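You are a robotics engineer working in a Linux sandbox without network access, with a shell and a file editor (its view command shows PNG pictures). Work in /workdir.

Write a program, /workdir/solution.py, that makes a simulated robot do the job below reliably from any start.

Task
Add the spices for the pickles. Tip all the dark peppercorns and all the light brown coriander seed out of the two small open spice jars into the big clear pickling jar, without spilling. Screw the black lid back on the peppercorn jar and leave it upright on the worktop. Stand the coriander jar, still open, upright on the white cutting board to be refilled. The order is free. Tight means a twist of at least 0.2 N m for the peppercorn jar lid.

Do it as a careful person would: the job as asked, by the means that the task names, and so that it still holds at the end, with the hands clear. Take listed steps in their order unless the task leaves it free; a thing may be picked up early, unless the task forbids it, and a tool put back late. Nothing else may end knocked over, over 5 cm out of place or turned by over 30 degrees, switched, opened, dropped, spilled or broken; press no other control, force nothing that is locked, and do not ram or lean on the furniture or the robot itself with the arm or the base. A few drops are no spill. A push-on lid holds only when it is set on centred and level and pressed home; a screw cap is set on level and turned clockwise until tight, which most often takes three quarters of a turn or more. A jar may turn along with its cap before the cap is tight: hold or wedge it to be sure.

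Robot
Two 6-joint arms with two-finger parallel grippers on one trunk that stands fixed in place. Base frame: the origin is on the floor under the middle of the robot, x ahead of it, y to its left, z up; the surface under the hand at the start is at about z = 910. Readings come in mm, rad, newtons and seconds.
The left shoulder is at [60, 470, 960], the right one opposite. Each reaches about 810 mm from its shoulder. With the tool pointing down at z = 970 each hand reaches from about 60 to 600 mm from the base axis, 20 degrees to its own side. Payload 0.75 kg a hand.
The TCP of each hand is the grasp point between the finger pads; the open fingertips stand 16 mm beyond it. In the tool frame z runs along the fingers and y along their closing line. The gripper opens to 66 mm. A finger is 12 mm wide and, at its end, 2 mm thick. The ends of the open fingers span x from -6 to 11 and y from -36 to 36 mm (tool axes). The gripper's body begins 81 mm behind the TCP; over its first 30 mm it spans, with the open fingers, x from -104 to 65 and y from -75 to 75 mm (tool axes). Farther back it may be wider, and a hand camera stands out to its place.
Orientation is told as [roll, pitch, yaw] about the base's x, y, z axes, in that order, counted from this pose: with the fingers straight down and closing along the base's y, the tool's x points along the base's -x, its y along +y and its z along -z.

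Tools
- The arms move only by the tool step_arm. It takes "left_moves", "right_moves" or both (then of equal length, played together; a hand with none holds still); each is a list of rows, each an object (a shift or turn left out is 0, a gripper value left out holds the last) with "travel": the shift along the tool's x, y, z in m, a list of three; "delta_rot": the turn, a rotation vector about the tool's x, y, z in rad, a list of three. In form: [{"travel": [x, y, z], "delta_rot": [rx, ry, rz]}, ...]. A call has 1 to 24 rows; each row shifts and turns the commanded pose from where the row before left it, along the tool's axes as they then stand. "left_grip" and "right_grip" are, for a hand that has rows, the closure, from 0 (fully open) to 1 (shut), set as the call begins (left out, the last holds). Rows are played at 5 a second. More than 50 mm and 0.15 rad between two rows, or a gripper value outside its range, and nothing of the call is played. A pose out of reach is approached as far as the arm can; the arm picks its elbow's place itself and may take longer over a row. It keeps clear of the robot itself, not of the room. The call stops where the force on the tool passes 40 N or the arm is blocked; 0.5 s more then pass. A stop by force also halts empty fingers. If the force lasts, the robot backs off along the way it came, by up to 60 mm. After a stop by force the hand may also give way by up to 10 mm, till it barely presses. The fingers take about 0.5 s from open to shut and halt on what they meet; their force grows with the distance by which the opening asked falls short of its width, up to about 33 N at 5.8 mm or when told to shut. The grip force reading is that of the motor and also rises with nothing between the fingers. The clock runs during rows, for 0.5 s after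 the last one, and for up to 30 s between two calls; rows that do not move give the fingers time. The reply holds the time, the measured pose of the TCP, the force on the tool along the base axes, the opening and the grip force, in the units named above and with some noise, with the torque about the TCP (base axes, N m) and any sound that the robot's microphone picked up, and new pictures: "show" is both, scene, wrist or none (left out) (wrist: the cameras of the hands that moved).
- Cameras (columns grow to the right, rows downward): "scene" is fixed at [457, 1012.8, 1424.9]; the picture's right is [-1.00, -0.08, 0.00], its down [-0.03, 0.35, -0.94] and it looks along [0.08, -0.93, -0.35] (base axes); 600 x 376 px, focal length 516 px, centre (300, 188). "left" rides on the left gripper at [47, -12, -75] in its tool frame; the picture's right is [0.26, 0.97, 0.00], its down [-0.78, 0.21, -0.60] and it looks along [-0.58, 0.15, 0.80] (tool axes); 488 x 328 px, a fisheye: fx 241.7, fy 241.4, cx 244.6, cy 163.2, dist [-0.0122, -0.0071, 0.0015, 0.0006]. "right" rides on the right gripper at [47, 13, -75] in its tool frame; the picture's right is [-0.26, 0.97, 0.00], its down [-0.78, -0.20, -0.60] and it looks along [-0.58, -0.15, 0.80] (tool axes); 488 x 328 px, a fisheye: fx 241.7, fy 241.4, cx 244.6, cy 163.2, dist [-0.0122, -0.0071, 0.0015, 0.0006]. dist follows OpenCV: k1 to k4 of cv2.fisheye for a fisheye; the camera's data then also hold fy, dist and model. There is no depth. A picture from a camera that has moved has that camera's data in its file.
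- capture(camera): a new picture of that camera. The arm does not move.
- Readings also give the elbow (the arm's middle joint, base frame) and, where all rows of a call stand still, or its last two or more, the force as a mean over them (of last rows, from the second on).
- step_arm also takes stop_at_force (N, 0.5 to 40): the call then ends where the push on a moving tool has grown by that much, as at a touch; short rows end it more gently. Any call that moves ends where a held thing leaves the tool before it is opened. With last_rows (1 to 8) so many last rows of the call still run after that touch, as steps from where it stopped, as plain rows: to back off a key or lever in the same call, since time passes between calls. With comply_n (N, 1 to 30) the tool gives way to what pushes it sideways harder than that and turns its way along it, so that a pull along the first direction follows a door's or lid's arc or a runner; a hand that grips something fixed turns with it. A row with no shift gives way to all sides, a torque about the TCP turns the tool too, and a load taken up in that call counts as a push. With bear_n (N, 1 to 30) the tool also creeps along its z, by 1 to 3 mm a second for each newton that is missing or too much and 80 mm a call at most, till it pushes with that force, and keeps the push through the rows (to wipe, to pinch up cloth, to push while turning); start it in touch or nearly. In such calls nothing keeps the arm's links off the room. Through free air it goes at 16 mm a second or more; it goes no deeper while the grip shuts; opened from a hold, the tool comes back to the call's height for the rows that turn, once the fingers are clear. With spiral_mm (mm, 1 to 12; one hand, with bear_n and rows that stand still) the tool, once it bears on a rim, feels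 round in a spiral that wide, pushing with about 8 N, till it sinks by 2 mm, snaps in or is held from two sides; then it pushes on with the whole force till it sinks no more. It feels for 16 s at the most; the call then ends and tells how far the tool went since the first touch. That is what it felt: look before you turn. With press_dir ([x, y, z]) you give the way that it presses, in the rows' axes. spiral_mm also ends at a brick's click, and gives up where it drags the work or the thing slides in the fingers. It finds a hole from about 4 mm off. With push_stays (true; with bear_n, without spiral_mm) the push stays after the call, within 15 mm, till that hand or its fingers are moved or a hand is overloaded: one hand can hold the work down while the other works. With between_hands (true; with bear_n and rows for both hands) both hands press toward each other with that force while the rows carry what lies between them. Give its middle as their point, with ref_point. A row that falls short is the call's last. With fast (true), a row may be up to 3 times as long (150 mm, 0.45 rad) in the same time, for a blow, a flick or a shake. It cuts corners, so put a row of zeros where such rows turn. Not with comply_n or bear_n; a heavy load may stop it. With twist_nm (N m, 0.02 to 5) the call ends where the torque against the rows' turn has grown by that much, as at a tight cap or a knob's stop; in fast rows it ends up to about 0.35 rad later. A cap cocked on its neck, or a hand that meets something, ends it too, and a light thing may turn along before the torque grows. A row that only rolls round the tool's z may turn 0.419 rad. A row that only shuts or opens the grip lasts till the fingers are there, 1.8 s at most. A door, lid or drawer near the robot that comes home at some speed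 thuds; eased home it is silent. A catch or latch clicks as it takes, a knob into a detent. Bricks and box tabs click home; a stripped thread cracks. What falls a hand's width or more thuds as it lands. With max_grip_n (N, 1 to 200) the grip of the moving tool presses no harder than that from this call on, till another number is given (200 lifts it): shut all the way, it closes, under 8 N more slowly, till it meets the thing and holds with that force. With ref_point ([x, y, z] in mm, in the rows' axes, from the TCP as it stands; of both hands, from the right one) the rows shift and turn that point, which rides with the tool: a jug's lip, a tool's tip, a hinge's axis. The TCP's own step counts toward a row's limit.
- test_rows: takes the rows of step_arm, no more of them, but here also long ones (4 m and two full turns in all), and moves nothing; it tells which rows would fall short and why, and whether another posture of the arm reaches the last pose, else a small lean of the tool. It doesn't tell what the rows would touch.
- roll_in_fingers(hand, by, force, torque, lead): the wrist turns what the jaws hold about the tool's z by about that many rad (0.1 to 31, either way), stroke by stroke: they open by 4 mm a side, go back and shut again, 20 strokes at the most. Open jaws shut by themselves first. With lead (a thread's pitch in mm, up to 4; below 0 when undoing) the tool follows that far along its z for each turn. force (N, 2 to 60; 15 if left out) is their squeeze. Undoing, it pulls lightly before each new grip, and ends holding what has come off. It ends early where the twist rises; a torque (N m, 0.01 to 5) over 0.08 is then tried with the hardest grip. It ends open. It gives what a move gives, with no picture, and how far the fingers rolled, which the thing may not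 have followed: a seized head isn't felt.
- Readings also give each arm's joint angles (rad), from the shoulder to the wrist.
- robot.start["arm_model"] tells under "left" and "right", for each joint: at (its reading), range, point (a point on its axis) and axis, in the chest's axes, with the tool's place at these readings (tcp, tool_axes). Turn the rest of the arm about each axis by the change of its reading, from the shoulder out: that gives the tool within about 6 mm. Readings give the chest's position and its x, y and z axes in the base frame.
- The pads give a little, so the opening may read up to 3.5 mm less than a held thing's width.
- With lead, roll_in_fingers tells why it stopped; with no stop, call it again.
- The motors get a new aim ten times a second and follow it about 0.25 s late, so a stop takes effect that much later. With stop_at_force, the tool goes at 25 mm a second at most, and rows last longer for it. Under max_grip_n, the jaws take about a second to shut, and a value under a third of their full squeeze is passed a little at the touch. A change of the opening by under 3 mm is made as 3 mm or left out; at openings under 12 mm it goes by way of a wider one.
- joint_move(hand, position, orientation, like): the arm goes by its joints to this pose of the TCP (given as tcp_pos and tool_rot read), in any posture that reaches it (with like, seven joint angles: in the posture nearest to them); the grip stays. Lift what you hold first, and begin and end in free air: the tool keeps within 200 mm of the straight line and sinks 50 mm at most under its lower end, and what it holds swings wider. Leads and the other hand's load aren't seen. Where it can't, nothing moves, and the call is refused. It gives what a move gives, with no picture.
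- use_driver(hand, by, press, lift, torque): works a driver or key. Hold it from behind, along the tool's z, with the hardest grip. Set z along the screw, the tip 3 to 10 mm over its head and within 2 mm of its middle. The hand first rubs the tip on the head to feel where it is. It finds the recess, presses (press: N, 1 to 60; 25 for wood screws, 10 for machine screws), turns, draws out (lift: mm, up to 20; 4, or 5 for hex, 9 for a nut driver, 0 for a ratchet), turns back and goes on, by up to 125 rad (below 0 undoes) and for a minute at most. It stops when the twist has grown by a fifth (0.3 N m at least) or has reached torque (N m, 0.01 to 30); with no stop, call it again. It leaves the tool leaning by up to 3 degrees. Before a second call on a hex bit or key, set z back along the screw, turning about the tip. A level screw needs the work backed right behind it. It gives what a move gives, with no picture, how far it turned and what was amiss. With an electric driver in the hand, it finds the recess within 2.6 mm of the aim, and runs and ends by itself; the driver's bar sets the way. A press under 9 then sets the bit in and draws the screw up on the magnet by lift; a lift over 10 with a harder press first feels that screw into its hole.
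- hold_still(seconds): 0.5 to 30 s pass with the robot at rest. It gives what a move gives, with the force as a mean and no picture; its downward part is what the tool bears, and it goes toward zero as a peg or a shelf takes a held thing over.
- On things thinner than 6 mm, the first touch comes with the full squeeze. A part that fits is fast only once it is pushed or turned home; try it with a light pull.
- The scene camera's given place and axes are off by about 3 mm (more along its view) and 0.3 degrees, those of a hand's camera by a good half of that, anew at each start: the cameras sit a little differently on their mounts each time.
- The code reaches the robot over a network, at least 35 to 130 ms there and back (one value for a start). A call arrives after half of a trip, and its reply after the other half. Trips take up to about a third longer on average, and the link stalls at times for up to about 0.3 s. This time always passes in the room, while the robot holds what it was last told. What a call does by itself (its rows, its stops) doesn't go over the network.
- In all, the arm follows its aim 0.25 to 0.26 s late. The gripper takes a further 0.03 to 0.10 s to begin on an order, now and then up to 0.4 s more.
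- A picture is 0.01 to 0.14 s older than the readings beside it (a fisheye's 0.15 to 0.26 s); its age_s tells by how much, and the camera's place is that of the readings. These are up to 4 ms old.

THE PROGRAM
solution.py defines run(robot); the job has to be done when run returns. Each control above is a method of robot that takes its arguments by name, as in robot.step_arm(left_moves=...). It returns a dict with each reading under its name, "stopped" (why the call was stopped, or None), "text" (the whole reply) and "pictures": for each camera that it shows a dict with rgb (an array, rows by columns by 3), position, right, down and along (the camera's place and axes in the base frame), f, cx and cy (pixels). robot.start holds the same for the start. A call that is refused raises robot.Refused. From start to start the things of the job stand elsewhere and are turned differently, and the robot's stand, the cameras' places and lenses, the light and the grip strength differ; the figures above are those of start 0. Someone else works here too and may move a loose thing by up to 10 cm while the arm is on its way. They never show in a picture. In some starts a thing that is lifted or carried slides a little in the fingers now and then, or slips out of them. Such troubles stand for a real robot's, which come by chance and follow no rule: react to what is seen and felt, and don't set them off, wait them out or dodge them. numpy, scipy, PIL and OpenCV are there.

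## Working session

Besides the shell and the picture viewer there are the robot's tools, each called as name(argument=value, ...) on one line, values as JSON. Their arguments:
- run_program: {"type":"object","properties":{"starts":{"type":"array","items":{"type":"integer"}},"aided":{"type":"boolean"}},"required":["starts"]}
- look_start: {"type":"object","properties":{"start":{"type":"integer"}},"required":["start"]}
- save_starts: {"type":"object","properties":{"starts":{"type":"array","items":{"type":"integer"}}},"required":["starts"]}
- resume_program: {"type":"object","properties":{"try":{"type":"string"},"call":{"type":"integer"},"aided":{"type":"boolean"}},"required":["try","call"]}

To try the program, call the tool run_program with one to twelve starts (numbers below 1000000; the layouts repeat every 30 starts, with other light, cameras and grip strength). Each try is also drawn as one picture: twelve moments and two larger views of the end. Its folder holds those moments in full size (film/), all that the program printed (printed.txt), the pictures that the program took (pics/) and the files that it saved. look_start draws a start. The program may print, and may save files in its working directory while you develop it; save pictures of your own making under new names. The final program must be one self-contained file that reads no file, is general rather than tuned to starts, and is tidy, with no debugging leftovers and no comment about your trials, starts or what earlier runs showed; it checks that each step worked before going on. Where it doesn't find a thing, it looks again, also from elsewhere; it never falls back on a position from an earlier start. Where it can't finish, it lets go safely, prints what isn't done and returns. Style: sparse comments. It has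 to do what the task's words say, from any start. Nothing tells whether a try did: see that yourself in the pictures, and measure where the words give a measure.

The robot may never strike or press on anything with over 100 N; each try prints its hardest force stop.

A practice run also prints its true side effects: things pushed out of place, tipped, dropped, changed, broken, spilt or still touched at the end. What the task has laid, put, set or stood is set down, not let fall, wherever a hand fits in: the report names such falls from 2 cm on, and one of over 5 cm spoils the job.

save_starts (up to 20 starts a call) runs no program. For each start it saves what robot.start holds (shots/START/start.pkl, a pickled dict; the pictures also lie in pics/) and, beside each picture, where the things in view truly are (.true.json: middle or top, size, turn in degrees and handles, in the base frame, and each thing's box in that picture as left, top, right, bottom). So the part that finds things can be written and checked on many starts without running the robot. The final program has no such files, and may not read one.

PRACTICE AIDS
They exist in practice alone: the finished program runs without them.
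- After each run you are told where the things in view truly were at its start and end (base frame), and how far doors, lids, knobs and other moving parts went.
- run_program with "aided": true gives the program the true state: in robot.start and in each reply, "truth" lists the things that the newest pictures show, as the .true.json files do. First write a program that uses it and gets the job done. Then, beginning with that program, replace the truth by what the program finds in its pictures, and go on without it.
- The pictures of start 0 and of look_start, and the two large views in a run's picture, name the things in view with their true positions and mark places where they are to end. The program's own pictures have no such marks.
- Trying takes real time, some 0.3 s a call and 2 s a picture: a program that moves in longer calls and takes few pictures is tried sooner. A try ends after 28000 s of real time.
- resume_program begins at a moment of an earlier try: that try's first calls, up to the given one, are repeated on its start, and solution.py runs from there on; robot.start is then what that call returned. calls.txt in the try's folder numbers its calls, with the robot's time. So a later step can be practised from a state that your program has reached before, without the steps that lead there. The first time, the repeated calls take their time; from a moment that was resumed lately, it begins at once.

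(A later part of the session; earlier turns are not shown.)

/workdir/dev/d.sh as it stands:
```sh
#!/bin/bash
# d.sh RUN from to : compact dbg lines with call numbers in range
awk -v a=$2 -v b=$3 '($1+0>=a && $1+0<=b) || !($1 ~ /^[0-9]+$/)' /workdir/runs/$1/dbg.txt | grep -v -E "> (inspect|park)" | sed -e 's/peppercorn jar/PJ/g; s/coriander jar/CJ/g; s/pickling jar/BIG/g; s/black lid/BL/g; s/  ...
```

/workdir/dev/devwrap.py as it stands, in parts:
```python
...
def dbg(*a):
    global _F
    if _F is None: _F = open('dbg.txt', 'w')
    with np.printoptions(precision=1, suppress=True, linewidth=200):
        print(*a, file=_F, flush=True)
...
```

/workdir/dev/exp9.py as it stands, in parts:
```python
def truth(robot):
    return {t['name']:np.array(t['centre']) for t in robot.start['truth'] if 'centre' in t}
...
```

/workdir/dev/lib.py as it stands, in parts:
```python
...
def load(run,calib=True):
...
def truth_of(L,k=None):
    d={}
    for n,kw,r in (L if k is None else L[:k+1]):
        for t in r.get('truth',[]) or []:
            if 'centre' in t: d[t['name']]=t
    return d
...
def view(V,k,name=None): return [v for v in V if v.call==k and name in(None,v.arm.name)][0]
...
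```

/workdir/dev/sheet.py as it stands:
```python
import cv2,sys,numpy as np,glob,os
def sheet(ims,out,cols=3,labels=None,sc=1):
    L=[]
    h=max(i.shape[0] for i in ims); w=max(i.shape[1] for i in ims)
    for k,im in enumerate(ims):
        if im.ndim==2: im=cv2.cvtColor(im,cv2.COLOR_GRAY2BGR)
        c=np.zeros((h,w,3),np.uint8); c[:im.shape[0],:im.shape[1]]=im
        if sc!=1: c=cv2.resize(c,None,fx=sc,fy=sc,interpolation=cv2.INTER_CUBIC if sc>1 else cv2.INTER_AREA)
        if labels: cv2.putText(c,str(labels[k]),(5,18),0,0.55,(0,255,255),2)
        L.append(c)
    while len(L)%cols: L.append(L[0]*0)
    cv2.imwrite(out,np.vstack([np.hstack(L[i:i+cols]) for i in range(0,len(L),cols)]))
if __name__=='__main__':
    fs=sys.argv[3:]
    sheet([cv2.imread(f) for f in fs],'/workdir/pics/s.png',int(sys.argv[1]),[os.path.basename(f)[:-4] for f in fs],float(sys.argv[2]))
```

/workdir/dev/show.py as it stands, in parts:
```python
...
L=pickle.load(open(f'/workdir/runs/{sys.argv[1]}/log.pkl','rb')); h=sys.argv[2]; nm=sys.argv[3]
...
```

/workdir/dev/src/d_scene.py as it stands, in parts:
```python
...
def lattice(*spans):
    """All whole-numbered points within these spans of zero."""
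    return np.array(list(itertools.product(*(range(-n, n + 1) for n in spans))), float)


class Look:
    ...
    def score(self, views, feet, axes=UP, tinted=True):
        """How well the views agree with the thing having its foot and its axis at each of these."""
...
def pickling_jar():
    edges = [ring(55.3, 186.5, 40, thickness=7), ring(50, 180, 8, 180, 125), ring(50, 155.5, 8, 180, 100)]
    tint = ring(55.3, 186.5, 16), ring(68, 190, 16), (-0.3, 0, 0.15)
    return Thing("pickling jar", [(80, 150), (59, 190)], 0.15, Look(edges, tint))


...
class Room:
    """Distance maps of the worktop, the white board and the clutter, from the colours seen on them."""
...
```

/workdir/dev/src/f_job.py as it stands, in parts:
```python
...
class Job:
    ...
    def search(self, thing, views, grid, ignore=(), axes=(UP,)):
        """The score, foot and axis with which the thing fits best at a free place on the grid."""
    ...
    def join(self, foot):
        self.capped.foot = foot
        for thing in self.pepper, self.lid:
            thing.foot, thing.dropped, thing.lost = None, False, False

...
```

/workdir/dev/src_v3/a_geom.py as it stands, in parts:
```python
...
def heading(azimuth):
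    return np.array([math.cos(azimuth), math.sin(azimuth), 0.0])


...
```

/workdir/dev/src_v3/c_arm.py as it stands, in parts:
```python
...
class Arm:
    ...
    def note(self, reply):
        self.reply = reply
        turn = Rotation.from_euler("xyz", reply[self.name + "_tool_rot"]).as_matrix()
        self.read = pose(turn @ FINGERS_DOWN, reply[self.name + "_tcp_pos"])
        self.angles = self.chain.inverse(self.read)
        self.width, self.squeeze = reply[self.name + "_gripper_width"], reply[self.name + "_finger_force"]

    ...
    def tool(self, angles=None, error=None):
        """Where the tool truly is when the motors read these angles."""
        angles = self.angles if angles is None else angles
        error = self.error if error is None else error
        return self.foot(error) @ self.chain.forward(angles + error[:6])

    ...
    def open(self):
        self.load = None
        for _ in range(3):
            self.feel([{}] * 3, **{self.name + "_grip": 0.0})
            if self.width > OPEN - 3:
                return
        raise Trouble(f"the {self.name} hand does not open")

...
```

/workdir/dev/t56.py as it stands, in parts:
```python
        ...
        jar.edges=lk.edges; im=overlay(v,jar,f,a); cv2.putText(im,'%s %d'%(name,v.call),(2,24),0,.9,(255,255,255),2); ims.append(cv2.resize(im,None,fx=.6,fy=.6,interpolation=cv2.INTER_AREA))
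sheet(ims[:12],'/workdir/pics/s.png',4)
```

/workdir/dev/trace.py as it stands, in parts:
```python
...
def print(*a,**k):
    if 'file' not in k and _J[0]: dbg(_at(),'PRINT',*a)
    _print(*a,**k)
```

```bash
cd /workdir/dev; grep -n "> cap" ../runs/025_start14/dbg.txt | head -3; ./d.sh 025_start14 130 460 130 | grep -v settled | head -120
```

```text
84:174 383s > cap
130 292s FEEL left stopped in row 5 (left hand): the held thing left the tool; the commanded pose is now the [] F [-1.3, -2.6, -0.
130 292s PRINT Trouble: stopped in row 5 (left hand): the held thing left the tool; the commanded pose is now the measured one
132 294s > release left
135 302s > release right
142 320s search PJ 3 113 0.31 [404.1 234.7] err [3.1 8.7] 
142 320s > empty PJ
142 320s > take left PJ 
144 325s search PJ 1 12 0.37 [401.8 236.2] err [0.8 10.2] 
147 332s glance PJ [2.6 1.4 0.] err [3.4 11.7]
151 337s glance PJ [2.6 1.5 0.] err [3.4 11.7]
153 339s > pour left right
155 345s search BIG 1 12 0.28 [494.1 129.] err [5.1 11.] 
159 353s refit PJ 0.28 foot [3.3 0. 3.3] -5.5 err [-0.9 11.1 0.6] tilt 61/61 w 45.8
160 354s search BIG 1 12 0.25 [494. 130.8] err [5. 12.8] 
169 371s refit PJ 0.25 foot [-5.5 0. 2.] 0.0 err [2.4 10.4 4.] tilt 150/155 w 45.8
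173 378s seeds 0.00
174 383s > cap
174 383s > put left [328. 72.]
177 393s refit PJ 0.29 foot [4.3 0. 2.5] 2.5 err [-0.8 10.2 -0.4] tilt 2/4 w 45.8
183 401s glance PJ [-0.5 -0.8 0.] err [-0.5 8.2]
183 401s > take left BL 
186 408s search BL 1 12 0.60 [386. 176.6] err [6. 6.6] 
189 415s pin lid 0.82 [0.3 -0.7 1.8] err [2.8 8.1] z 917 t 0
189 415s glance BL [-3.2 1.5 1.8] err [2.8 8.1]
192 418s pin lid 0.87 [0.2 0.5 5.] err [3.4 9.3] z 917 t 0
192 418s glance BL [-2.6 2.7 5.] err [3.4 9.3]
194 421s > put left [344. 200.]
197 431s pin lid 0.44 [1.7 -0.8 0.] err [5.3 7.8] z 955 t 0
197 431s refit BL 0.36 foot [0.5 0. 0.3] 0.0 err [3.5 8. 5.1] tilt 1/0 w 39.5
203 439s pin lid 0.87 [0.4 -0.4 1.2] err [3.3 8.9] z 917 t 0
203 439s glance BL [1.3 -3.1 1.2] err [3.3 8.9]
203 439s > take right PJ 
206 450s search PJ 1 12 0.27 [331.1 69.1] err [3.1 6.1] 
209 457s glance PJ [-0.2 3. 0.] err [2.9 9.1]
213 462s glance PJ [0. 0. 0.] err [3.1 6.1]
219 469s > take left BL 
221 473s search BL 1 12 0.57 [346. 196.] err [4. 8.] 
226 482s pin lid 0.83 [-0.9 0.1 1.] err [3.1 8.1] z 917 t 0
226 482s glance BL [-0.9 0.1 1.] err [3.1 8.1]
229 485s pin lid 0.91 [-0.9 0.1 0.8] err [3.1 8.1] z 917 t 0
229 485s glance BL [-0.9 0.1 0.8] err [3.1 8.1]
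231 488s > seat left right 1.8162651123512428
236 501s pin lid 0.30 [-0.8 1. 0.8] err [2.6 9.8] z 1050 t 1
236 501s refit BL 0.07 foot [-1.1 0. -0.8] 0.0 err [3.1 9.9 7.3] tilt 0/1 w 39.4
236 501s pin ring 0.60 [-0.1 -0.3 0.] err [3.2 7.3] z 960 t 0
244 527s FEEL left 3 [] F [10.3, -16.6, 18.2] Mz 0.06 -0.44 tcp [332.7 67.1 1019.2] roll -158
245 544s FEEL left 5 [] F [-16.8, 12.9, 13.4] Mz -0.13 0.35 tcp [337.4 65.1 1018.3] roll -156
246 546s PRINT Trouble: the lid does not go onto the neck
248 548s > release right
253 561s > release left
253 561s > put left [328. 184.]
255 572s FEEL left stopped in row 22 (left hand): the force on the tool passed its limit at 40 N (the reading [] F [-3.4, 3.9, -2.
255 572s PRINT Trouble: stopped in row 22 (left hand): the force on the tool passed its limit at 40 N (the readings are from after
263 592s search PJ 3 112 0.16 [271.7 189.5] err [-62.3 -44.5] tilt 3
263 592s search PJ 3 112 0.28 [358.5 -77.4 934.] LYING err [-21.8 -306.5] tilt 3
263 592s PRINT Trouble: the PJ has fallen over
265 603s > release right
265 603s > release left
265 603s > put left [328. 248.]
266 606s FEEL left stopped in row 9 (left hand): the force on the tool passed its limit at 40 N (the readings [] F [-6.3, 5.3, -8.
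266 606s PRINT Trouble: stopped in row 9 (left hand): the force on the tool passed its limit at 40 N (the readings are from after 
267 609s > stand_up PJ
267 609s > take right PJ 
273 624s search PJ 3 112 0.13 [425.1 59.5] err [124.1 -419.5] tilt 5
273 624s search PJ 3 112 0.17 [407.6 -132.6 934.] LYING err [95.4 -656.7] tilt 5
273 624s PRINT Trouble: the PJ is not seen where it was
275 633s > release right
276 638s > release left
276 638s > put left [328. 488.]
277 640s FEEL left stopped in row 9 (left hand): the force on the tool passed its limit at 40 N (the readings [] F [-6.1, -0.3, -8
277 640s PRINT Trouble: stopped in row 9 (left hand): the force on the tool passed its limit at 40 N (the readings are from after 
278 642s FEEL left stopped in row 5 (left hand): the held thing left the tool; the commanded pose is now the [] F [-3.0, -0.8, -3.
278 642s PRINT Trouble: stopped in row 5 (left hand): the held thing left the tool; the commanded pose is now the measured one
278 642s > survey
280 645s PRINT Trouble: the BL has slipped out of the fingers
282 647s > release left
285 652s > release right
292 668s search BL 3 112 0.26 [393.4 414.9] err [67.4 -64.1] 
292 668s > survey
332 758s search PJ 18 140 0.10 [568.8 78.5] err [242.8 -400.5] 
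332 758s search PJ 18 140 0.10 [585.5 -442. 944.] LYING err [253. -967.1] 
332 758s PRINT Trouble: the PJ is not found
334 790s > release left
334 790s > release right
334 790s > survey
372 875s search PJ 18 140 0.10 [570.9 80.4] err [244.9 -398.6] 
372 875s search PJ 18 140 0.11 [357.3 180.4 934.] LYING err [75.6 -313.] 
372 875s PRINT Trouble: the PJ is not found
374 907s > release left
374 907s > release right
374 907s > survey
416 995s search PJ 18 140 0.12 [326.1 484.4] err [0.1 5.4] 
416 995s search PJ 18 140 0.12 [312.5 -309.2 934.] LYING err [22.2 -818.1] 
416 995s PRINT Trouble: the PJ is not found
418 1027s > release right
418 1027s > release left
418 1027s > survey
451 1100s PRINT EXC RuntimeError('dev time limit')
feel:490 < play:497 < survey:1001 < recover:1506 < attempt:1516 < do:1532 < run:1540 < run:1622 RuntimeError('dev time limit')
```

```bash
cd /workdir/dev && cat show.py capsum.py; ./d.sh 025_start14 231 256 170; cat > t58.py <<'E'
exec(open('lib.py').read())
run=sys.argv[1]; L,arms,V=load(run); a,b=int(sys.argv[2]),int(sys.argv[3])
for k in range(a,b+1):
    n,kw,r=L[k]
    for x in arms: x.note(r)
    T=truth_of(L,k); tt={t['name']:t for t in r.get('truth',[]) or []}
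    print(k,n[:4],{x:(len(v) if 'moves' in x else v) for x,v in kw.items()},*['%s %s w%.0f f%.0f'%(x.name[0],np.round(x.tool()[:3,3],1),x.width,x.squeeze) for x in arms],*['%s %s t%s'%(nm[-3:],tt[nm]['centre'],tt[nm]['tilt']) for nm in('peppercorn jar','peppercorn jar lid') if nm in tt and r.get('pictures')])
E
export OMP_NUM_THREADS=1; python3 t58.py 025_start14 236 256 | sed 's/  */ /g' | cut -c1-200
```

```text
import pickle,sys
L=pickle.load(open(f'/workdir/runs/{sys.argv[1]}/log.pkl','rb')); h=sys.argv[2]; nm=sys.argv[3]
for i in range(int(sys.argv[4]),int(sys.argv[5])+1):
    n,k,r=L[i]; print(i,r['t'],{a[0]+a[-4:]:(len(b) if a.endswith('moves') else b) for a,b in k.items()},r[h+'_tcp_pos'],r[h+'_gripper_width'],r[h+'_finger_force'],[ (t['centre'],t['tilt']) for t in r.get('truth',[]) or [] if t['name'] in nm.split(',')],(r['stopped'] or '')[:50],[l for l in r['text'].split('\n') if l.startswith('heard')] or '')
import pickle,sys,re,numpy as np
for run in sys.argv[1:]:
    L=pickle.load(open(f'/workdir/runs/{run}/log.pkl','rb')); D=open(f'/workdir/runs/{run}/dbg.txt').read().split('\n')
    ev=[(int(l.split()[0]),l) for l in D if re.search('> (seat|screw|release|park)|search neck|PRINT',l)]
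    def tr(i):
        T={t['name']:t for t in L[i][2].get('truth',[]) or []}; return T.get('peppercorn jar'),T.get('peppercorn jar lid')
    print('==',run)
    for n,(c,l) in enumerate(ev):
        e=ev[n+1][0] if n+1<len(ev) else len(L)-1
        if 'neck' in l:
            s=l.split()[6]; h=[x for x in D if '> seat' in x][0].split()[4]
            looks=[i for i in range(c+1,e+1) if 'show' in L[i][1]][:3]; o=[]
            for i in looks:
                j,d=tr(i)
                o.append('(%d,%d,z%d,t%d)'%(*(np.array(d['centre'])-j['centre'])[:2],d['centre'][2],d['tilt']) if j and d else '?')
            print(' ',c,'neck',s,*o,'spiral' if any('spiral_mm' in L[i][1] for i in range(c,e+1)) else '')
        if 'screw' in l:
            h=l.split()[4]; g='right' if h=='left' else 'left'; out=''; first=True
            for i in range(c+1,e+1):
                k,r=L[i][1:]
                if k.get(h+'_grip')==0:
                    j,d=tr(i); out+=' |open hw%.0f %s\n   '%(r[g+'_gripper_width'],'rel%d z%d t%d jt%d'%((d['yaw']-j['yaw'])%360,d['centre'][2],d['tilt'],j['tilt']) if j and d else '')
                elif h+'_moves' in k and r[h+'_gripper_width']<50 and h+'_grip' not in k: out+=' %d'%(100*r[h+'_ft_torque'][2])
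            print(' ',c,out.rstrip(),'END w %.1f f %.0f hw %.1f hf %.0f'%tuple(L[e][2][a+b] for a in(h,g) for b in('_gripper_width','_finger_force')))
        if 'PRINT' in l: print(' ',l[:90])
231 488s > seat left right 1.8162651123512428
235 500s settled 2 2.0 0.2
236 501s pin lid 0.30 [-0.8 1. 0.8] err [2.6 9.8] z 1050 t 1
236 501s refit BL 0.07 foot [-1.1 0. -0.8] 0.0 err [3.1 9.9 7.3] tilt 0/1 w 39.4
236 501s pin ring 0.60 [-0.1 -0.3 0.] err [3.2 7.3] z 960 t 0
242 508s settled 0.7 4.9 0.3
244 527s FEEL left 3 [] F [10.3, -16.6, 18.2] Mz 0.06 -0.44 tcp [332.7 67.1 1019.2] roll -158
245 544s FEEL left 5 [] F [-16.8, 12.9, 13.4] Mz -0.13 0.35 tcp [337.4 65.1 1018.3] roll -156
246 546s PRINT Trouble: the lid does not go onto the neck
248 548s > release right
253 561s > release left
253 561s > put left [328. 184.]
255 572s FEEL left stopped in row 22 (left hand): the force on the tool passed its limit at 40 N (the reading [] F [-3.4, 3.9, -2.2] Mz 0.0 -0.03 tcp [342.9 170.3 1018.8]
255 572s PRINT Trouble: stopped in row 22 (left hand): the force on the tool passed its limit at 40 N (the readings are from after the stop); the commanded pose is now th
feel:490 < play:497 < survey:1001 < recover:1506 < attempt:1516 < do:1532 < run:1540 < run:1622 RuntimeError('dev time limit')
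236 step {'left_moves': 1, 'show': 'wrist'} l [ 325.4 89.1 1067.4] w39 f21 r [327.3 67.4 977.5] w47 f22 jar [329.0, 61.0, 960.0] t0 lid [322.0, 80.0, 1050.0] t1
237 step {'left_moves': 2} l [ 331.8 67.4 1056. ] w39 f22 r [327.3 67.3 977.6] w47 f21
238 step {'left_moves': 4} l [ 331.1 66.3 1031.7] w39 f22 r [327. 67.3 977.2] w47 f21
239 step {'left_moves': 3} l [ 332. 68.2 1030.3] w39 f21 r [326.9 66.5 976.1] w47 f22
240 step {'left_moves': 3} l [ 333.2 69. 1024.6] w39 f22 r [327.4 67.1 977. ] w47 f22
241 step {'left_moves': 3} l [ 334.2 68.2 1025.6] w39 f22 r [327.9 66.5 977. ] w47 f23
242 step {'left_moves': 3} l [ 333.6 67.4 1022.9] w39 f21 r [329. 66.1 977.3] w46 f21
243 step {'left_moves': 8} l [ 332.3 67.2 1021.1] w39 f21 r [328.1 65.3 975.3] w46 f21
244 step {'left_moves': 4, 'bear_n': 6, 'spiral_mm': 3} l [ 332.7 67.1 1019.2] w39 f21 r [329.8 64.8 975.4] w45 f19
245 step {'left_moves': 4, 'bear_n': 6, 'spiral_mm': 5} l [ 337.4 65.1 1018.3] w39 f22 r [334. 64. 975.8] w45 f18
246 step {'left_moves': 6} l [ 341.5 63.6 1025.1] w39 f21 r [336.2 62.9 982.2] w45 f19
247 hold {'seconds': 0.5} l [ 341.6 63.5 1025.5] w39 f22 r [336.3 62.9 982.6] w45 f19
248 hold {'seconds': 0.5} l [ 341.7 63.4 1025.7] w39 f22 r [336.8 63.1 982.8] w45 f18
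249 step {'right_moves': 3} l [ 341.9 63.3 1026. ] w39 f22 r [336.9 63.1 983.1] w45 f19
250 step {'right_moves': 3, 'right_grip': 0.0} l [ 348.3 67.4 1026.8] w39 f22 r [328.9 66.2 976.8] w66 f0
251 step {'right_moves': 6} l [ 348.5 67.2 1027.2] w39 f21 r [259. 58.9 972.9] w66 f0
252 step {'right_moves': 24} l [ 349.2 66.8 1027.9] w39 f21 r [ 387.4 -340.7 1108.3] w66 f0
253 step {'right_moves': 17} l [ 349.6 66.7 1028.2] w39 f21 r [ 308.2 -460.1 1161.1] w66 f0
254 step {'left_moves': 24} l [ 328.4 146. 1131.8] w39 f21 r [ 307.9 -460.2 1162.5] w66 f0
255 step {'left_moves': 23} l [ 342.9 170.3 1018.8] w39 f21 r [ 307.6 -460.3 1163.1] w66 f0
256 step {'left_moves': 24} l [ 308.1 474.8 1157.5] w39 f21 r [ 307.5 -460.4 1163.1] w66 f0
```

```bash
cd /workdir/dev && export OMP_NUM_THREADS=1; python3 t58.py 025_start14 209 235 | sed 's/  */ /g; s/_moves//g' | cut -c1-170; for d in ../runs/022_* ../runs/025_*; do awk -v d=${d:8} '/> seat/{f=1} f&&/refit black/{gsub(/[][]/," "); ez=$(NF-4)} f&&/pin ring/{z=$(NF-2)} f&&/settled 0.7/{s=$5} f&&/FEEL/{sp++} /> screw|PRINT/{if(f)printf "%s lidErrZ %s jarZ %s settle %s spirals %d\n",d,ez,z,s,sp; f=0;sp=0}' $d/dbg.txt; done
```

```text
209 step {'right': 1, 'show': 'wrist'} l [ 303.1 482.8 1162.2] w65 f0 r [256.8 59.5 978.2] w66 f0 jar [328.0, 63.0, 956.0] t0 lid [342.0, 188.0, 917.0] t0
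210 step {'right': 1} l [ 303. 482.8 1162.3] w65 f0 r [271.5 62.4 976.1] w66 f0
211 step {'right': 6} l [ 302.9 482.8 1162.5] w65 f0 r [325.6 69.8 971.2] w66 f0
212 step {'right': 3} l [ 302.9 482.7 1162.7] w65 f0 r [326. 71.8 972.8] w66 f0
213 step {'right': 1, 'show': 'wrist'} l [ 302.8 482.7 1162.7] w65 f0 r [326.5 72. 972.7] w66 f0 jar [328.0, 63.0, 956.0] t0 lid [342.0, 188.0, 917.0] t0
214 step {'right': 1} l [ 302.8 482.7 1162.8] w65 f0 r [326.5 70.8 969.8] w66 f0
215 step {'right': 3} l [ 302.6 482.8 1162.9] w65 f0 r [325.8 67.3 967.7] w66 f0
216 step {'right': 3} l [ 302.5 482.8 1162.9] w65 f0 r [325.7 68.5 976.6] w66 f0
217 step {'right': 3} l [ 302.5 482.8 1163. ] w65 f0 r [326.4 68.4 976.1] w66 f0
218 step {'right': 3} l [ 302.4 482.8 1163.1] w65 f0 r [326. 68.3 973.7] w66 f0
219 step {'right': 3, 'right_grip': 1.0} l [ 302.3 482.8 1163.2] w65 f0 r [326.3 68.3 974. ] w47 f23
220 step {'left': 13} l [ 253.4 301.9 1041.3] w65 f0 r [326.6 68.2 974.5] w47 f22
221 step {'left': 1, 'show': 'wrist'} l [ 253.1 301.1 1041. ] w65 f0 r [326.4 68.2 974.7] w47 f22 jar [328.0, 62.0, 957.0] t0 lid [342.0, 188.0, 917.0] t0
222 step {'left': 19} l [344.1 194.2 997.1] w65 f0 r [326.9 68.4 975.3] w47 f22
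223 step {'left': 3} l [ 347.6 193.9 1000.2] w65 f0 r [327. 68.4 975.5] w47 f22
224 step {'left': 3} l [346.3 198.5 999.1] w65 f0 r [327. 68.3 975.7] w47 f22
225 step {'left': 3} l [345.5 196.4 998.3] w65 f0 r [327. 68.1 975.7] w47 f22
226 step {'left': 1, 'show': 'wrist'} l [346. 195.1 998.7] w65 f0 r [327.1 68.2 975.8] w47 f22 jar [329.0, 62.0, 958.0] t0 lid [342.0, 188.0, 917.0] t0
227 step {'left': 1} l [345.1 195.5 986.6] w65 f0 r [327.1 68.1 975.8] w47 f22
228 step {'left': 6} l [345.2 195.5 930.1] w65 f0 r [327.1 67.8 975.8] w47 f22
229 step {'left': 1, 'show': 'wrist'} l [345. 195.7 929.7] w65 f0 r [327.1 67.7 975.9] w47 f22 jar [329.0, 62.0, 958.0] t0 lid [342.0, 188.0, 917.0] t0
230 step {'left': 3, 'left_grip': 1.0} l [344.9 195.4 929.2] w40 f22 r [327.1 67.7 976. ] w47 f22
231 step {'left': 4} l [344.1 195.6 966.3] w40 f22 r [327.1 67.7 976.1] w47 f21
232 step {'left': 24} l [ 340. 140.6 1058.9] w39 f22 r [327.1 67.5 976.7] w47 f21
233 step {'left': 20} l [ 326.1 89.1 1067.5] w39 f22 r [327.1 67.3 977.1] w47 f21
234 step {'left': 3} l [ 327.1 90.6 1065.5] w39 f21 r [327.1 67.4 977.2] w47 f22
235 step {'left': 3} l [ 325.5 89.4 1067. ] w39 f22 r [327.3 67.4 977.4] w47 f22
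022_start1 lidErrZ 0.9 jarZ 957 settle 2.5 spirals 1
022_start10 lidErrZ 1.4 jarZ 957 settle 1.9 spirals 1
022_start14 lidErrZ 1.3 jarZ 957 settle 1.4 spirals 1
022_start16 lidErrZ 0.4 jarZ 957 settle 0.6 spirals 1
022_start19 lidErrZ 0.6 jarZ 957 settle 0.3 spirals 0
022_start23 lidErrZ -0.3 jarZ 957 settle 1.9 spirals 1
022_start27 lidErrZ 0.5 jarZ 957 settle 1.5 spirals 1
022_start28 lidErrZ 0.2 jarZ 957 settle 1.0 spirals 1
022_start4 lidErrZ -1.1 jarZ 957 settle 1.8 spirals 1
022_start5 lidErrZ 1.5 jarZ 957 settle 0.9 spirals 1
022_start6 lidErrZ -0.8 jarZ 957 settle 0.4 spirals 1
022_start9 lidErrZ 0.1 jarZ 957 settle 2.2 spirals 0
025_start12 lidErrZ 1.9 jarZ 961 settle 1.0 spirals 1
025_start14 lidErrZ 7.3 jarZ 960 settle 4.9 spirals 2
025_start15 lidErrZ 0.7 jarZ 957 settle 1.5 spirals 1
025_start18 lidErrZ 4.2 jarZ 961 settle 0.4 spirals 1
025_start20 lidErrZ 1. jarZ 957 settle 2.1 spirals 0
025_start21 lidErrZ 0.9 jarZ 956 settle 1.1 spirals 1
025_start22 lidErrZ 0.5 jarZ 957 settle 1.5 spirals 1
025_start23 lidErrZ -0.1 jarZ 957 settle 3.3 spirals 0
025_start24 lidErrZ 0.2 jarZ 957 settle 1.0 spirals 1
025_start29 lidErrZ 0.8 jarZ 957 settle 2.0 spirals 0
025_start5 lidErrZ 0.4 jarZ 956 settle 0.9 spirals 1
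```

```bash
cd /workdir/dev && export OMP_NUM_THREADS=1; grep -l holderviews t*.py mk*.py; ls -la holderviews.pkl ../runs/02[01]*/seat.pkl 2>/dev/null | head; cat mkseat.py; grep -c "FEEL.* [35] " ../runs/025*/dbg.txt | tr '\n' ' '; grep -h FEEL ../runs/025_start15/dbg.txt | cut -c1-150; python3 -c "
import pickle
d=pickle.load(open('holderviews.pkl','rb')); print(type(d),len(d)); x=d[0]; print(type(x), x.keys() if isinstance(x,dict) else [type(y) for y in x])"
```

```text
t30.py
t31.py
-rw-r--r-- 1 agent agent  4186387 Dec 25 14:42 ../runs/021_start0/seat.pkl
-rw-r--r-- 1 agent agent  2736523 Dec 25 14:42 ../runs/021_start1/seat.pkl
-rw-r--r-- 1 agent agent  2736902 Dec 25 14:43 ../runs/021_start10/seat.pkl
-rw-r--r-- 1 agent agent  2738651 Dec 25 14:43 ../runs/021_start11/seat.pkl
-rw-r--r-- 1 agent agent  2737426 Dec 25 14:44 ../runs/021_start13/seat.pkl
-rw-r--r-- 1 agent agent  4187931 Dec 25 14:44 ../runs/021_start17/seat.pkl
-rw-r--r-- 1 agent agent  2736935 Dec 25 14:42 ../runs/021_start2/seat.pkl
-rw-r--r-- 1 agent agent  2737388 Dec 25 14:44 ../runs/021_start25/seat.pkl
-rw-r--r-- 1 agent agent  2736134 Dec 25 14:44 ../runs/021_start27/seat.pkl
-rw-r--r-- 1 agent agent  8052020 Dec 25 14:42 ../runs/021_start5/seat.pkl
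# cache views around seating, one run per process
exec(open('lib.py').read())
import re
run=sys.argv[1]; L,arms,V=load(run); D=open(f'/workdir/runs/{run}/dbg.txt').read().split('\n'); out=[]
def pack(v):
    r=L[v.call][2]; return dict(pic=r['pictures'][v.arm.name],T=v.T,tool=v.arm.tool(v.angles),window=v.arm.window,name=v.arm.name,call=v.call,width=v.width,truth=truth_of(L,v.call),tools={a.name:(a.note(r),a.tool())[1] for a in arms})
for l in D:
    if 'search neck' in l:
        c=int(l.split()[0]); foot=np.array(re.search(r'\[([^\]]*)\]',l).group(1).split(),float)
        k=[i for i,v in enumerate(V) if v.call==c][0]
        grip=[v for v in V[:k] if v.arm is V[k].arm and v.width<50 and v.arm.tool(v.angles)[2,3]<940][-1]; g=V.index(grip)
        out.append(dict(run=run,foot=foot,views=[pack(v) for v in V[k:k+3]],grip=[pack(V[g-1]),pack(grip)]))
pickle.dump(out,open(f'/workdir/runs/{run}/seat.pkl','wb'))
../runs/025_start12/dbg.txt:1 ../runs/025_start14/dbg.txt:4 ../runs/025_start15/dbg.txt:1 ../runs/025_start18/dbg.txt:1 ../runs/025_start20/dbg.txt:0 ../runs/025_start21/dbg.txt:1 ../runs/025_start22/dbg.txt:1 ../runs/025_start23/dbg.txt:0 ../runs/025_start24/dbg.txt:1 ../runs/025_start26/dbg.txt:0 ../runs/025_start29/dbg.txt:0 ../runs/025_start5/dbg.txt:1 168 378s    FEEL left 3 stopped in row 4 (left hand): it sank and bears again, or is held from two sides; the comm [] F [-1.5, 2.2, -1.3] Mz 0.0 0.1 t
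<class 'list'> 52
<class 'dict'> dict_keys(['run', 'call', 'pic', 'T', 'tool', 'window', 'lid', 'jar', 'other', 'ow', 'w'])
```

```bash
cd /workdir/dev && export OMP_NUM_THREADS=1; cat > t59.py <<'E'
exec(open('lib.py').read())
import re
run=sys.argv[1]; L,arms,V=load(run); D=open(f'/workdir/runs/{run}/dbg.txt').read().split('\n')
for n,l in enumerate(D):
  if '> seat' in l:
    h=l.split()[4]; a=[x for x in arms if x.name==h][0]; b=[x for x in arms if x.name!=h][0]
    s=[int(x.split()[0]) for x in D[n:] if 'settled 0.7' in x][0]; e=[int(x.split()[0]) for x in D[n:] if '> screw' in x or 'PRINT' in x][0]
    o=[]
    for k in range(s,e+2):
        r=L[k][2]; a.note(r); b.note(r); d=a.tool()[:3,3]; d0=d if k==s else d0
        o.append('%s(%.0f,%.0f,%.1f) F%.0f'%('S' if 'spiral_mm' in L[k][1] else '',*(d-d0)[:2],d[2]-929.5,r[h+'_wrist_force'][2])+(' '+re.search('(went|sank|since)[^;]*',r['text']).group(0)[:30] if 'spiral_mm' in L[k][1] and re.search('(went|sank|since)[^;]*',r['text']) else ''))
    print(run[2:],*o)
E
for d in ../runs/025_* ../runs/022_start{1,4,10,14,16}; do python3 t59.py ${d:8}; done 2>&1 | cut -c1-200; python3 - <<'E'
import pickle
L=pickle.load(open('/workdir/runs/025_start15/log.pkl','rb')); print(L[168][2]['text'][:900])
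E
```

```text
5_start12 (0,0,97.6) F7 (-1,-0,86.3) F10 S(1,-1,82.3) F26 went since the first touch: [1 (-0,-1,82.2) F12
5_start14 (0,0,93.4) F8 (-1,-0,91.6) F14 S(-1,-0,89.7) F18 went since the first touch: [0 S(4,-2,88.8) F13 went since the first touch: [4 (8,-4,95.6) F-17 (8,-4,96.0) F-14
5_start15 (0,0,97.8) F6 (1,-1,89.8) F22 S(1,0,82.4) F-1 went since the first touch: [0 (1,0,82.4) F-0
5_start18 (0,0,99.5) F10 (2,-1,94.5) F27 S(2,-1,87.0) F0 went since the first touch: [0 (2,-1,86.8) F19
5_start20 (0,0,95.4) F6 (0,0,83.1) F18 (0,0,83.0) F21
5_start21 (0,0,97.3) F6 (1,-1,90.2) F22 S(0,-1,82.9) F0 went since the first touch: [- (0,-1,82.7) F-2
5_start22 (0,0,96.0) F4 (0,-1,89.8) F10 S(-1,2,82.3) F-1 went since the first touch: [- (0,1,82.5) F0
5_start23 (0,0,103.0) F5 (-0,-0,86.0) F7 (1,-0,84.5) F13
5_start24 (0,0,98.8) F6 (1,-2,89.6) F21 S(-1,-2,84.2) F-5 went since the first touch: [- (0,-1,84.4) F0
5_start29 (0,0,100.2) F7 (-1,0,85.7) F15 (-1,-0,85.7) F19
5_start5 (0,0,96.8) F5 (-0,-1,90.1) F17 S(0,2,83.0) F-5 went since the first touch: [0 (1,1,83.4) F2
2_start1 (0,0,96.4) F4 (0,-1,91.0) F22 S(0,-2,85.9) F-0 went since the first touch: [0 (1,-1,86.1) F0
2_start4 (0,0,100.5) F6 (-0,-1,91.5) F12 S(2,-3,83.9) F-0 went since the first touch: [1 (1,-2,83.8) F-4
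2_start10 (0,0,98.4) F0 (-1,-1,91.3) F11 S(2,-2,82.6) F11 went since the first touch: [2 (1,-2,82.4) F-6
2_start14 (0,0,99.8) F5 (0,-1,92.6) F11 S(1,0,84.2) F-2 went since the first touch: [0 (1,-1,83.7) F-3
2_start16 (0,0,98.1) F7 (0,-1,89.5) F20 S(0,-0,83.9) F-0 went since the first touch: [0 (1,-1,83.7) F18
t: 377.6
left_tcp_pos: [250.3, 104.0, 1011.0]
left_tool_rot: [-0.009, 0.007, 1.669]
left_wrist_force: [-1.5, 2.2, -1.3]
left_mean force: [1.69, -3.07, 13.85]
left_ft_torque: [-0.31, -0.22, 0.0]
left_gripper_width: 38.5
left_finger_force: 31.0
left_joint angles: [1.094, 0.18, 0.0, 1.503, -0.005, 1.449, 2.763]
left_elbow: [112.1, 370.1, 1244.0]
right_tcp_pos: [263.4, 87.0, 971.9]
right_tool_rot: [0.539, -1.459, 0.375]
right_wrist_force: [-0.1, -1.0, -0.2]
right_mean force: [0.61, 0.13, 0.59]
right_ft_torque: [-0.16, 0.03, 0.1]
right_gripper_width: 46.0
right_finger_force: 31.7
right_joint angles: [1.368, 0.478, 0.0, 1.857, -2.473, 0.777, 2.731]
right_elbow: [99.1, -282.9, 1199.1]
left joints allow a turn about the tool's z of: [5.76, -0.175]
the left tool went since the first touch: [0.6, 1.0, -7.3]
chest position: [-0.1, -0.1, 960.0]
chest axes: [[1.0, 0.0, 0.0001], [0.0, 1.0, 0.0001], [-
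```

```bash
cd /workdir/dev && export OMP_NUM_THREADS=1; cat > t60.py <<'E'
exec(open('lib.py').read())
H=pickle.load(open('holderviews.pkl','rb')); ims=[]
for d in H:
    if not d['lid'] or not d['jar'] or d['ow']>50: continue
    print(d['run'],d['call'],d['lid']['centre'],d['lid']['tilt'],d['jar']['centre'],d['ow'])
    im=np.ascontiguousarray(d['pic']['rgb'][...,2::-1]); im=(255*(im/255.)**.7).astype(np.uint8)[100:328,110:380].copy()
    cv2.putText(im,'z%d t%d'%(d['lid']['centre'][2],d['lid']['tilt']),(2,20),0,.7,(0,255,255),2); ims.append(im)
sheet(ims[::max(1,len(ims)//10)][:10],'/workdir/pics/s.png',5)
E
python3 t60.py | wc -l
```

```text
44
```

View /workdir/pics/s.png

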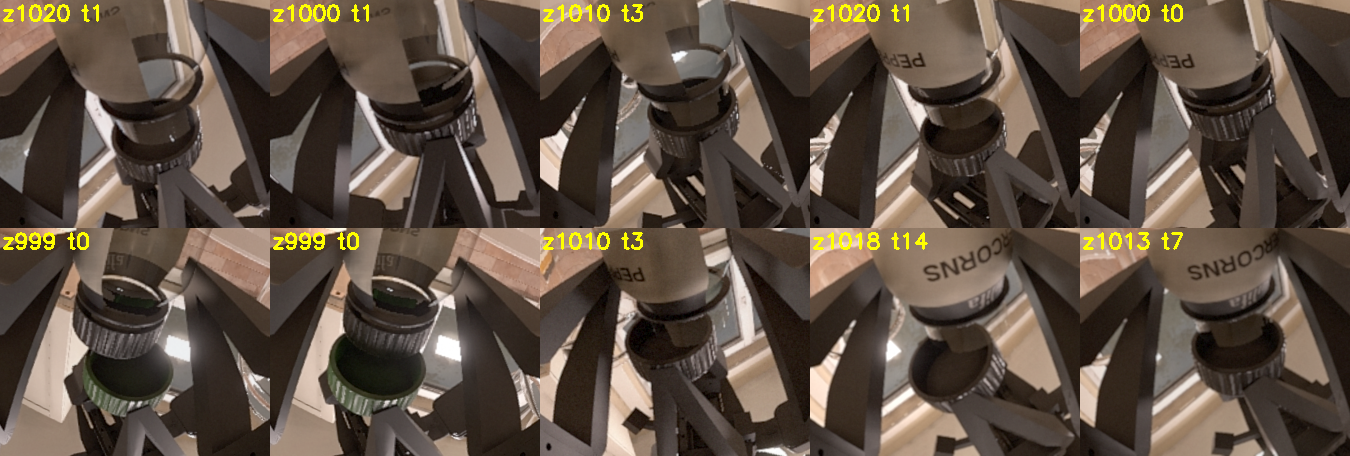

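```bash
cd /workdir/dev && ./d.sh 025_start26 105 175 120 | grep -v -E "settled|pin " | head -44; echo ======; ./d.sh 025_start18 30 130 110 | grep -v -E "settled|pin " | head -36
```

```text
112 268s refit PJ 0.26 foot [0. 0. 0.] 0.0 err [0.6 -0.8 5.] tilt 152/155 w 44.9
116 275s seeds 0.00
117 280s > cap
117 280s PRINT Trouble: there is no good place for the PJ
119 312s > release right
119 312s > release left
119 312s > put left [392. 120.]
121 316s refit PJ 0.31 foot [0.5 0. -0.5] 0.0 err [0.1 2.2 -3.1] tilt 1/3 w 44.9
128 325s glance PJ [1.7 1.1 0.] err [1.7 0.1]
130 331s > cap
130 331s > take right PJ 
133 356s search PJ 1 12 0.32 [392.9 116.5] err [0.9 -4.5] 
139 366s glance PJ [0. 1. 0.] err [0.9 -3.5]
146 374s glance PJ [0.2 3. 0.] err [1.1 -1.5]
150 379s PRINT Trouble: there is no good place for the PJ
152 411s > release left
152 411s > release right
152 411s > put right [376. 120.]
154 414s refit PJ 0.24 foot [4.2 0. -0.1] -4.0 err [-3.3 -3.7 -3.8] tilt 3/1 w 45.6
160 422s glance PJ [0. 0. 0.] err [-1. -4.]
162 431s > cap
162 431s > take right PJ 
165 456s search PJ 1 12 0.35 [375.3 118.5] err [-1.7 -5.5] 
169 463s glance PJ [0.1 -1. 0.] err [-1.6 -6.5]
173 467s glance PJ [-0. 1. 0.] err [-1.7 -4.5]
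175 470s PRINT Trouble: there is no good place for the PJ
clear_hands:1492 < attempt:1521 < do:1532 < run:1540 < run:1622 RuntimeError('dev time limit')
======
40 86s search BIG 18 140 0.21 [533.5 36.8] err [3.5 -1.2] 
40 86s search green lid 18 140 0.38 [408. -81.5] err [3. -1.5] 
40 86s search BL 18 140 0.43 [433.5 119.2] err [3.5 -0.8] 
40 86s search CJ 18 140 0.21 [432.4 -214.9] err [3.4 -1.9] 
40 86s search PJ 18 140 0.26 [536. 248.7] err [4. -1.3] 
40 86s > empty CJ
40 86s > take right CJ 
42 120s search CJ 1 12 0.33 [434.7 -211.4] err [5.7 1.6] 
45 127s glance CJ [0. 0. 0.] err [5.7 1.6]
50 133s glance CJ [0.6 -0.8 0.] err [6.3 0.8]
52 136s > pour right left
54 140s search BIG 1 12 0.21 [527.3 28.1] err [-2.7 -9.9] 
56 142s search BIG 1 12 0.21 [536.7 35.5] err [6.7 -2.5] 
58 144s search BIG 1 12 0.21 [524.4 42.7] err [-5.6 4.7] 
60 146s search BIG 1 12 0.27 [536.7 34.] err [6.7 -4.] 
60 146s PRINT Trouble: the BIG's mouth is not seen under the lip
62 148s > release left
63 153s > release right
63 153s > put right [440. -216.]
65 154s refit CJ 0.28 foot [2.7 0. -2.6] -4.0 err [1.2 -3.2 -2.] tilt 5/1 w 44.2
72 163s glance CJ [-1.3 1.5 0.] err [0.7 -3.5]
73 169s > empty CJ
73 169s > take right CJ 
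75 172s search CJ 1 12 0.32 [444.8 -208.5] err [6.8 2.5] 
79 180s glance CJ [0.7 -0.7 0.] err [7.5 1.8]
83 185s glance CJ [0.6 -0.8 0.] err [7.4 1.7]
85 187s > pour right left
87 192s search BIG 1 12 0.22 [527.4 28.5] err [-2.6 -9.5] 
89 194s search BIG 1 12 0.20 [526.6 29.7] err [-3.4 -8.3] 
95 208s refit CJ 0.25 foot [2.2 0. -1.1] -4.0 err [3.8 -2.4 -1.] tilt 60/60 w 44.2
96 208s search BIG 1 12 0.23 [538.4 34.3] err [8.4 -3.7] 
99 212s search BIG 1 12 0.19 [531.6 39.1] err [1.6 1.1] 
103 218s refit CJ 0.24 foot [0. 0. 0.] 0.0 err [3.3 -1.9 -0.7] tilt 61/60 w 44.2
104 219s search BIG 1 12 0.22 [527.8 28.1] err [-2.2 -9.9] 
107 223s search BIG 1 12 0.23 [526.6 40.8] err [-3.4 2.8] 
107 223s PRINT Trouble: the BIG's mouth is not seen under the lip
```

```bash
cd /workdir/dev && ./d.sh 025_start12 60 330 110 | grep -v -E "settled|pin |release" | head -70
```

```text
63 159s refit CJ 0.23 foot [0.7 0. 1.3] -5.5 err [3.8 -0.5 -0.9] tilt 61/61 w 44.1
64 160s search BIG 1 12 0.23 [495.7 75.1] err [6.7 -0.9] 
77 182s refit CJ 0.24 foot [0.4 0. -9.4] 5.5 err [1.1 -1.2 2.2] tilt 156/155 w 43.8
81 189s seeds 0.00
82 193s > stand_on_board
82 193s > put right [640. -416. 920.]
85 203s refit CJ 0.22 foot [2.9 0. -6.7] 2.5 err [0. -1.5 -4.8] tilt 2/2 w 42.6
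91 211s glance CJ [-1.2 2.7 0.] err [-1.2 -1.3]
91 211s > empty PJ
91 211s > take left PJ 
95 220s search PJ 1 12 0.38 [404.5 313.9] err [2.5 0.9] 
99 229s glance PJ [0.5 0.9 0.] err [3. 1.8]
103 233s glance PJ [0.5 0.9 0.] err [3. 1.8]
105 236s > pour left right
107 242s search BIG 1 12 0.21 [492. 75.4] err [3. -0.6] 
108 244s FEEL left stopped in row 4 (left hand): the held thing left the tool; the commanded pose is now the [
108 244s PRINT Trouble: stopped in row 4 (left hand): the held thing left the tool; the commanded pose is now 
120 272s search PJ 3 112 0.35 [416.2 302.5] err [2.2 0.5] 
120 272s > empty PJ
120 272s > take left PJ 
122 277s search PJ 1 12 0.39 [415. 303.3] err [1. 1.3] 
127 286s glance PJ [0.5 0.8 0.] err [1.6 2.1]
132 292s glance PJ [1. 1.7 0.] err [2. 3.]
134 295s > pour left right
136 300s search BIG 1 12 0.24 [492. 75.4] err [3. -0.6] 
137 303s FEEL left stopped in row 6 (left hand): the held thing left the tool; the commanded pose is now the [
137 303s PRINT Trouble: stopped in row 6 (left hand): the held thing left the tool; the commanded pose is now 
149 331s search PJ 3 112 0.15 [315.3 315.3] err [-44.7 27.3] tilt 90
149 331s search PJ 3 112 0.41 [409.8 278.5 934.] LYING err [4.4 0.1] tilt 90
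149 331s PRINT Trouble: the PJ has fallen over
152 350s > stand_up PJ
152 350s > take left PJ 
159 365s search PJ 3 112 0.13 [303.4 320.1] err [-56.6 32.1] tilt 90
159 365s search PJ 3 112 0.33 [408. 280.6 934.] LYING err [2.2 0.7] tilt 90
163 386s glance PJ [0. 0. 0.] err [2.2 0.7]
168 392s > put left [408. 280.]
170 398s refit PJ 0.27 foot [-0.5 0. 0.] 0.0 err [2.4 1.5 0.3] tilt 0/1 w 45.8
177 408s glance PJ [0. 0. 0.] err [2. 2.]
177 408s > empty PJ
177 408s > take left PJ 
180 415s search PJ 1 12 0.36 [408.1 279.5] err [2.1 1.5] 
183 422s glance PJ [0.6 0.8 0.] err [2.7 2.3]
188 428s glance PJ [1.6 2.5 0.] err [3.7 4.]
191 432s > pour left right
193 438s search BIG 1 12 0.22 [492.3 76.1] err [3.3 0.1] 
197 446s refit PJ 0.31 foot [3.1 0. 0.9] -4.0 err [-2. 3.3 -1.7] tilt 61/62 w 45.8
198 447s search BIG 1 12 0.23 [495. 81.9] err [6. 5.9] 
207 464s refit PJ 0.25 foot [-4.5 0. 0.] 0.0 err [1.4 3.8 5.5] tilt 151/157 w 45.5
211 471s seeds 0.00
212 476s > cap
212 476s > put left [328. 56.]
215 513s refit PJ 0.28 foot [3. 0. 2.5] 0.0 err [-2.8 0.6 -3.7] tilt 2/4 w 45.5
221 522s glance PJ [-0. -1. 0.] err [1. 1.]
221 522s > take left BL 
224 529s search BL 1 12 0.57 [384.1 171.2] err [4.1 1.2] 
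226 534s glance BL [0.3 -1.3 5.] err [4.4 -0.1]
230 539s glance BL [-0.2 -1. 1.] err [3.9 0.2]
232 542s > put left [360. 168.]
234 544s refit BL 0.33 foot [0.1 0. 0.3] 0.0 err [4.3 0.2 0.6] tilt 0/1 w 39.1
243 555s glance BL [2.5 -1.4 5.] err [4.5 0.6]
243 555s > take right PJ 
246 567s search PJ 1 12 0.28 [328.9 50.9] err [1.9 -3.1] 
252 578s glance PJ REFUSED
255 586s search PJ 1 12 0.18 [317. 52.6] err [-64. -41.4] 
257 591s search PJ 1 12 0.13 [335.1 53.3] err [-45.9 -40.7] 
260 598s search PJ 1 12 0.09 [327. 55.9] err [-54. -38.1] 
260 598s search PJ 3 112 0.31 [385. 94.1] err [4. 0.1] 
265 610s glance PJ [0. 0. 0.] err [4. 0.1]
272 618s glance PJ [0. 3. 0.] err [4. 3.1]
278 625s PRINT Trouble: the hand has no room to turn the lid
```

```bash
cd /workdir/dev && export OMP_NUM_THREADS=1; cat > t61.py <<'E'
exec(open('lib.py').read())
import re
run=sys.argv[1]; L,arms,V=load(run); D=open(f'/workdir/runs/{run}/dbg.txt').read().split('\n')
R=Room(V[:18],L[0][1]['specks'])
feet={}
for l in D:
    m=re.search(r'search (\D+) 18 140 \S+ \[([^\]]*)\]',l)
    if m and m.group(1) not in feet: feet[m.group(1)]=np.array(m.group(2).split(),float)
pickle.dump(dict(room=R.__dict__,feet=feet,err=[a.error for a in arms],start={k:v for k,v in L[0][2].items()}),open(f'/workdir/runs/{run}/plan.pkl','wb'))
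big=pickling_jar(); out=[]
for l in D:
    if 'search pickling jar 1 ' in l:
        c=int(l.split()[0]); v=view(V,c); f=feet['pickling jar']
        if np.linalg.norm(f[:2]-v.truth[0]['centre'][:2])<0: continue
        g=lattice(2,2,1)*1.5; o=[big.standing.score([v],f+g).max()]
        for d in 12,18,25,35: o.append(max(big.standing.score([v],f+g+d*heading(a)).max() for a in np.arange(12)*.52))
        out.append(' '.join('%2.0f'%(100*x) for x in o))
print(run[9:],' | '.join(out[:6]))
E
for d in ../runs/025_*; do python3 t61.py ${d:8}; done 2>&1 | cut -c1-200
```

```text
12 24 20 12 11  8 | 23 19 12 11  8 | 21 18 13 12 12 | 24 20 13 15 15 | 21 19 13 14 13 | 20 18 11 14 11
14 24 20 14 11  9 | 22 21 14 11 10 | 29 22 14 10 11 | 28 23 14 10  9 | 24 21 14 11 10
15 25 19 13  9  8 | 28 19 12  9  9 | 24 16 11  8  7 | 17 12  8  7  8
18 17 20 18 13 12 | 21 22 17 15 15 | 18 20 17 14 12 | 26 21 14 10  8 | 20 21 18 12 12 | 21 22 18 13 11
20 32 16 12  9  8 | 31 18 13  9  8 | 21 19 12  7  7 | 13 13  9  8  9 | 25 18 13  9  7 | 16 14 10  6  7
21 29 20 11 11  7 | 27 19 10 11  6 | 25 18 11 10  9 | 20 16  9  8  9
22 31 20 13 10  6 | 29 20 14 11  7 | 23 19 12 11 10 | 20 15 10  7  9
23 16 16 13 13  9 | 16 15 13 12  9 | 19 16 12 13  9 | 15 16 14 10  8
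24 24 16 13 11 10 | 24 17 12 13  9 | 26 18 12 11  8 | 18 13  9  8 10
26 34 22 11  9  9 | 35 22 12 10 11 | 22 18 13 10  8 | 19 13 10  8 11
29 26 18 12  9  8 | 26 18 14  9  9 | 25 21 13 10 10 | 19 12  8 11 10
5 25 19 13 11 10 | 23 20 13 10 10 | 25 20 14 10 11 | 26 20 13 11 13
```

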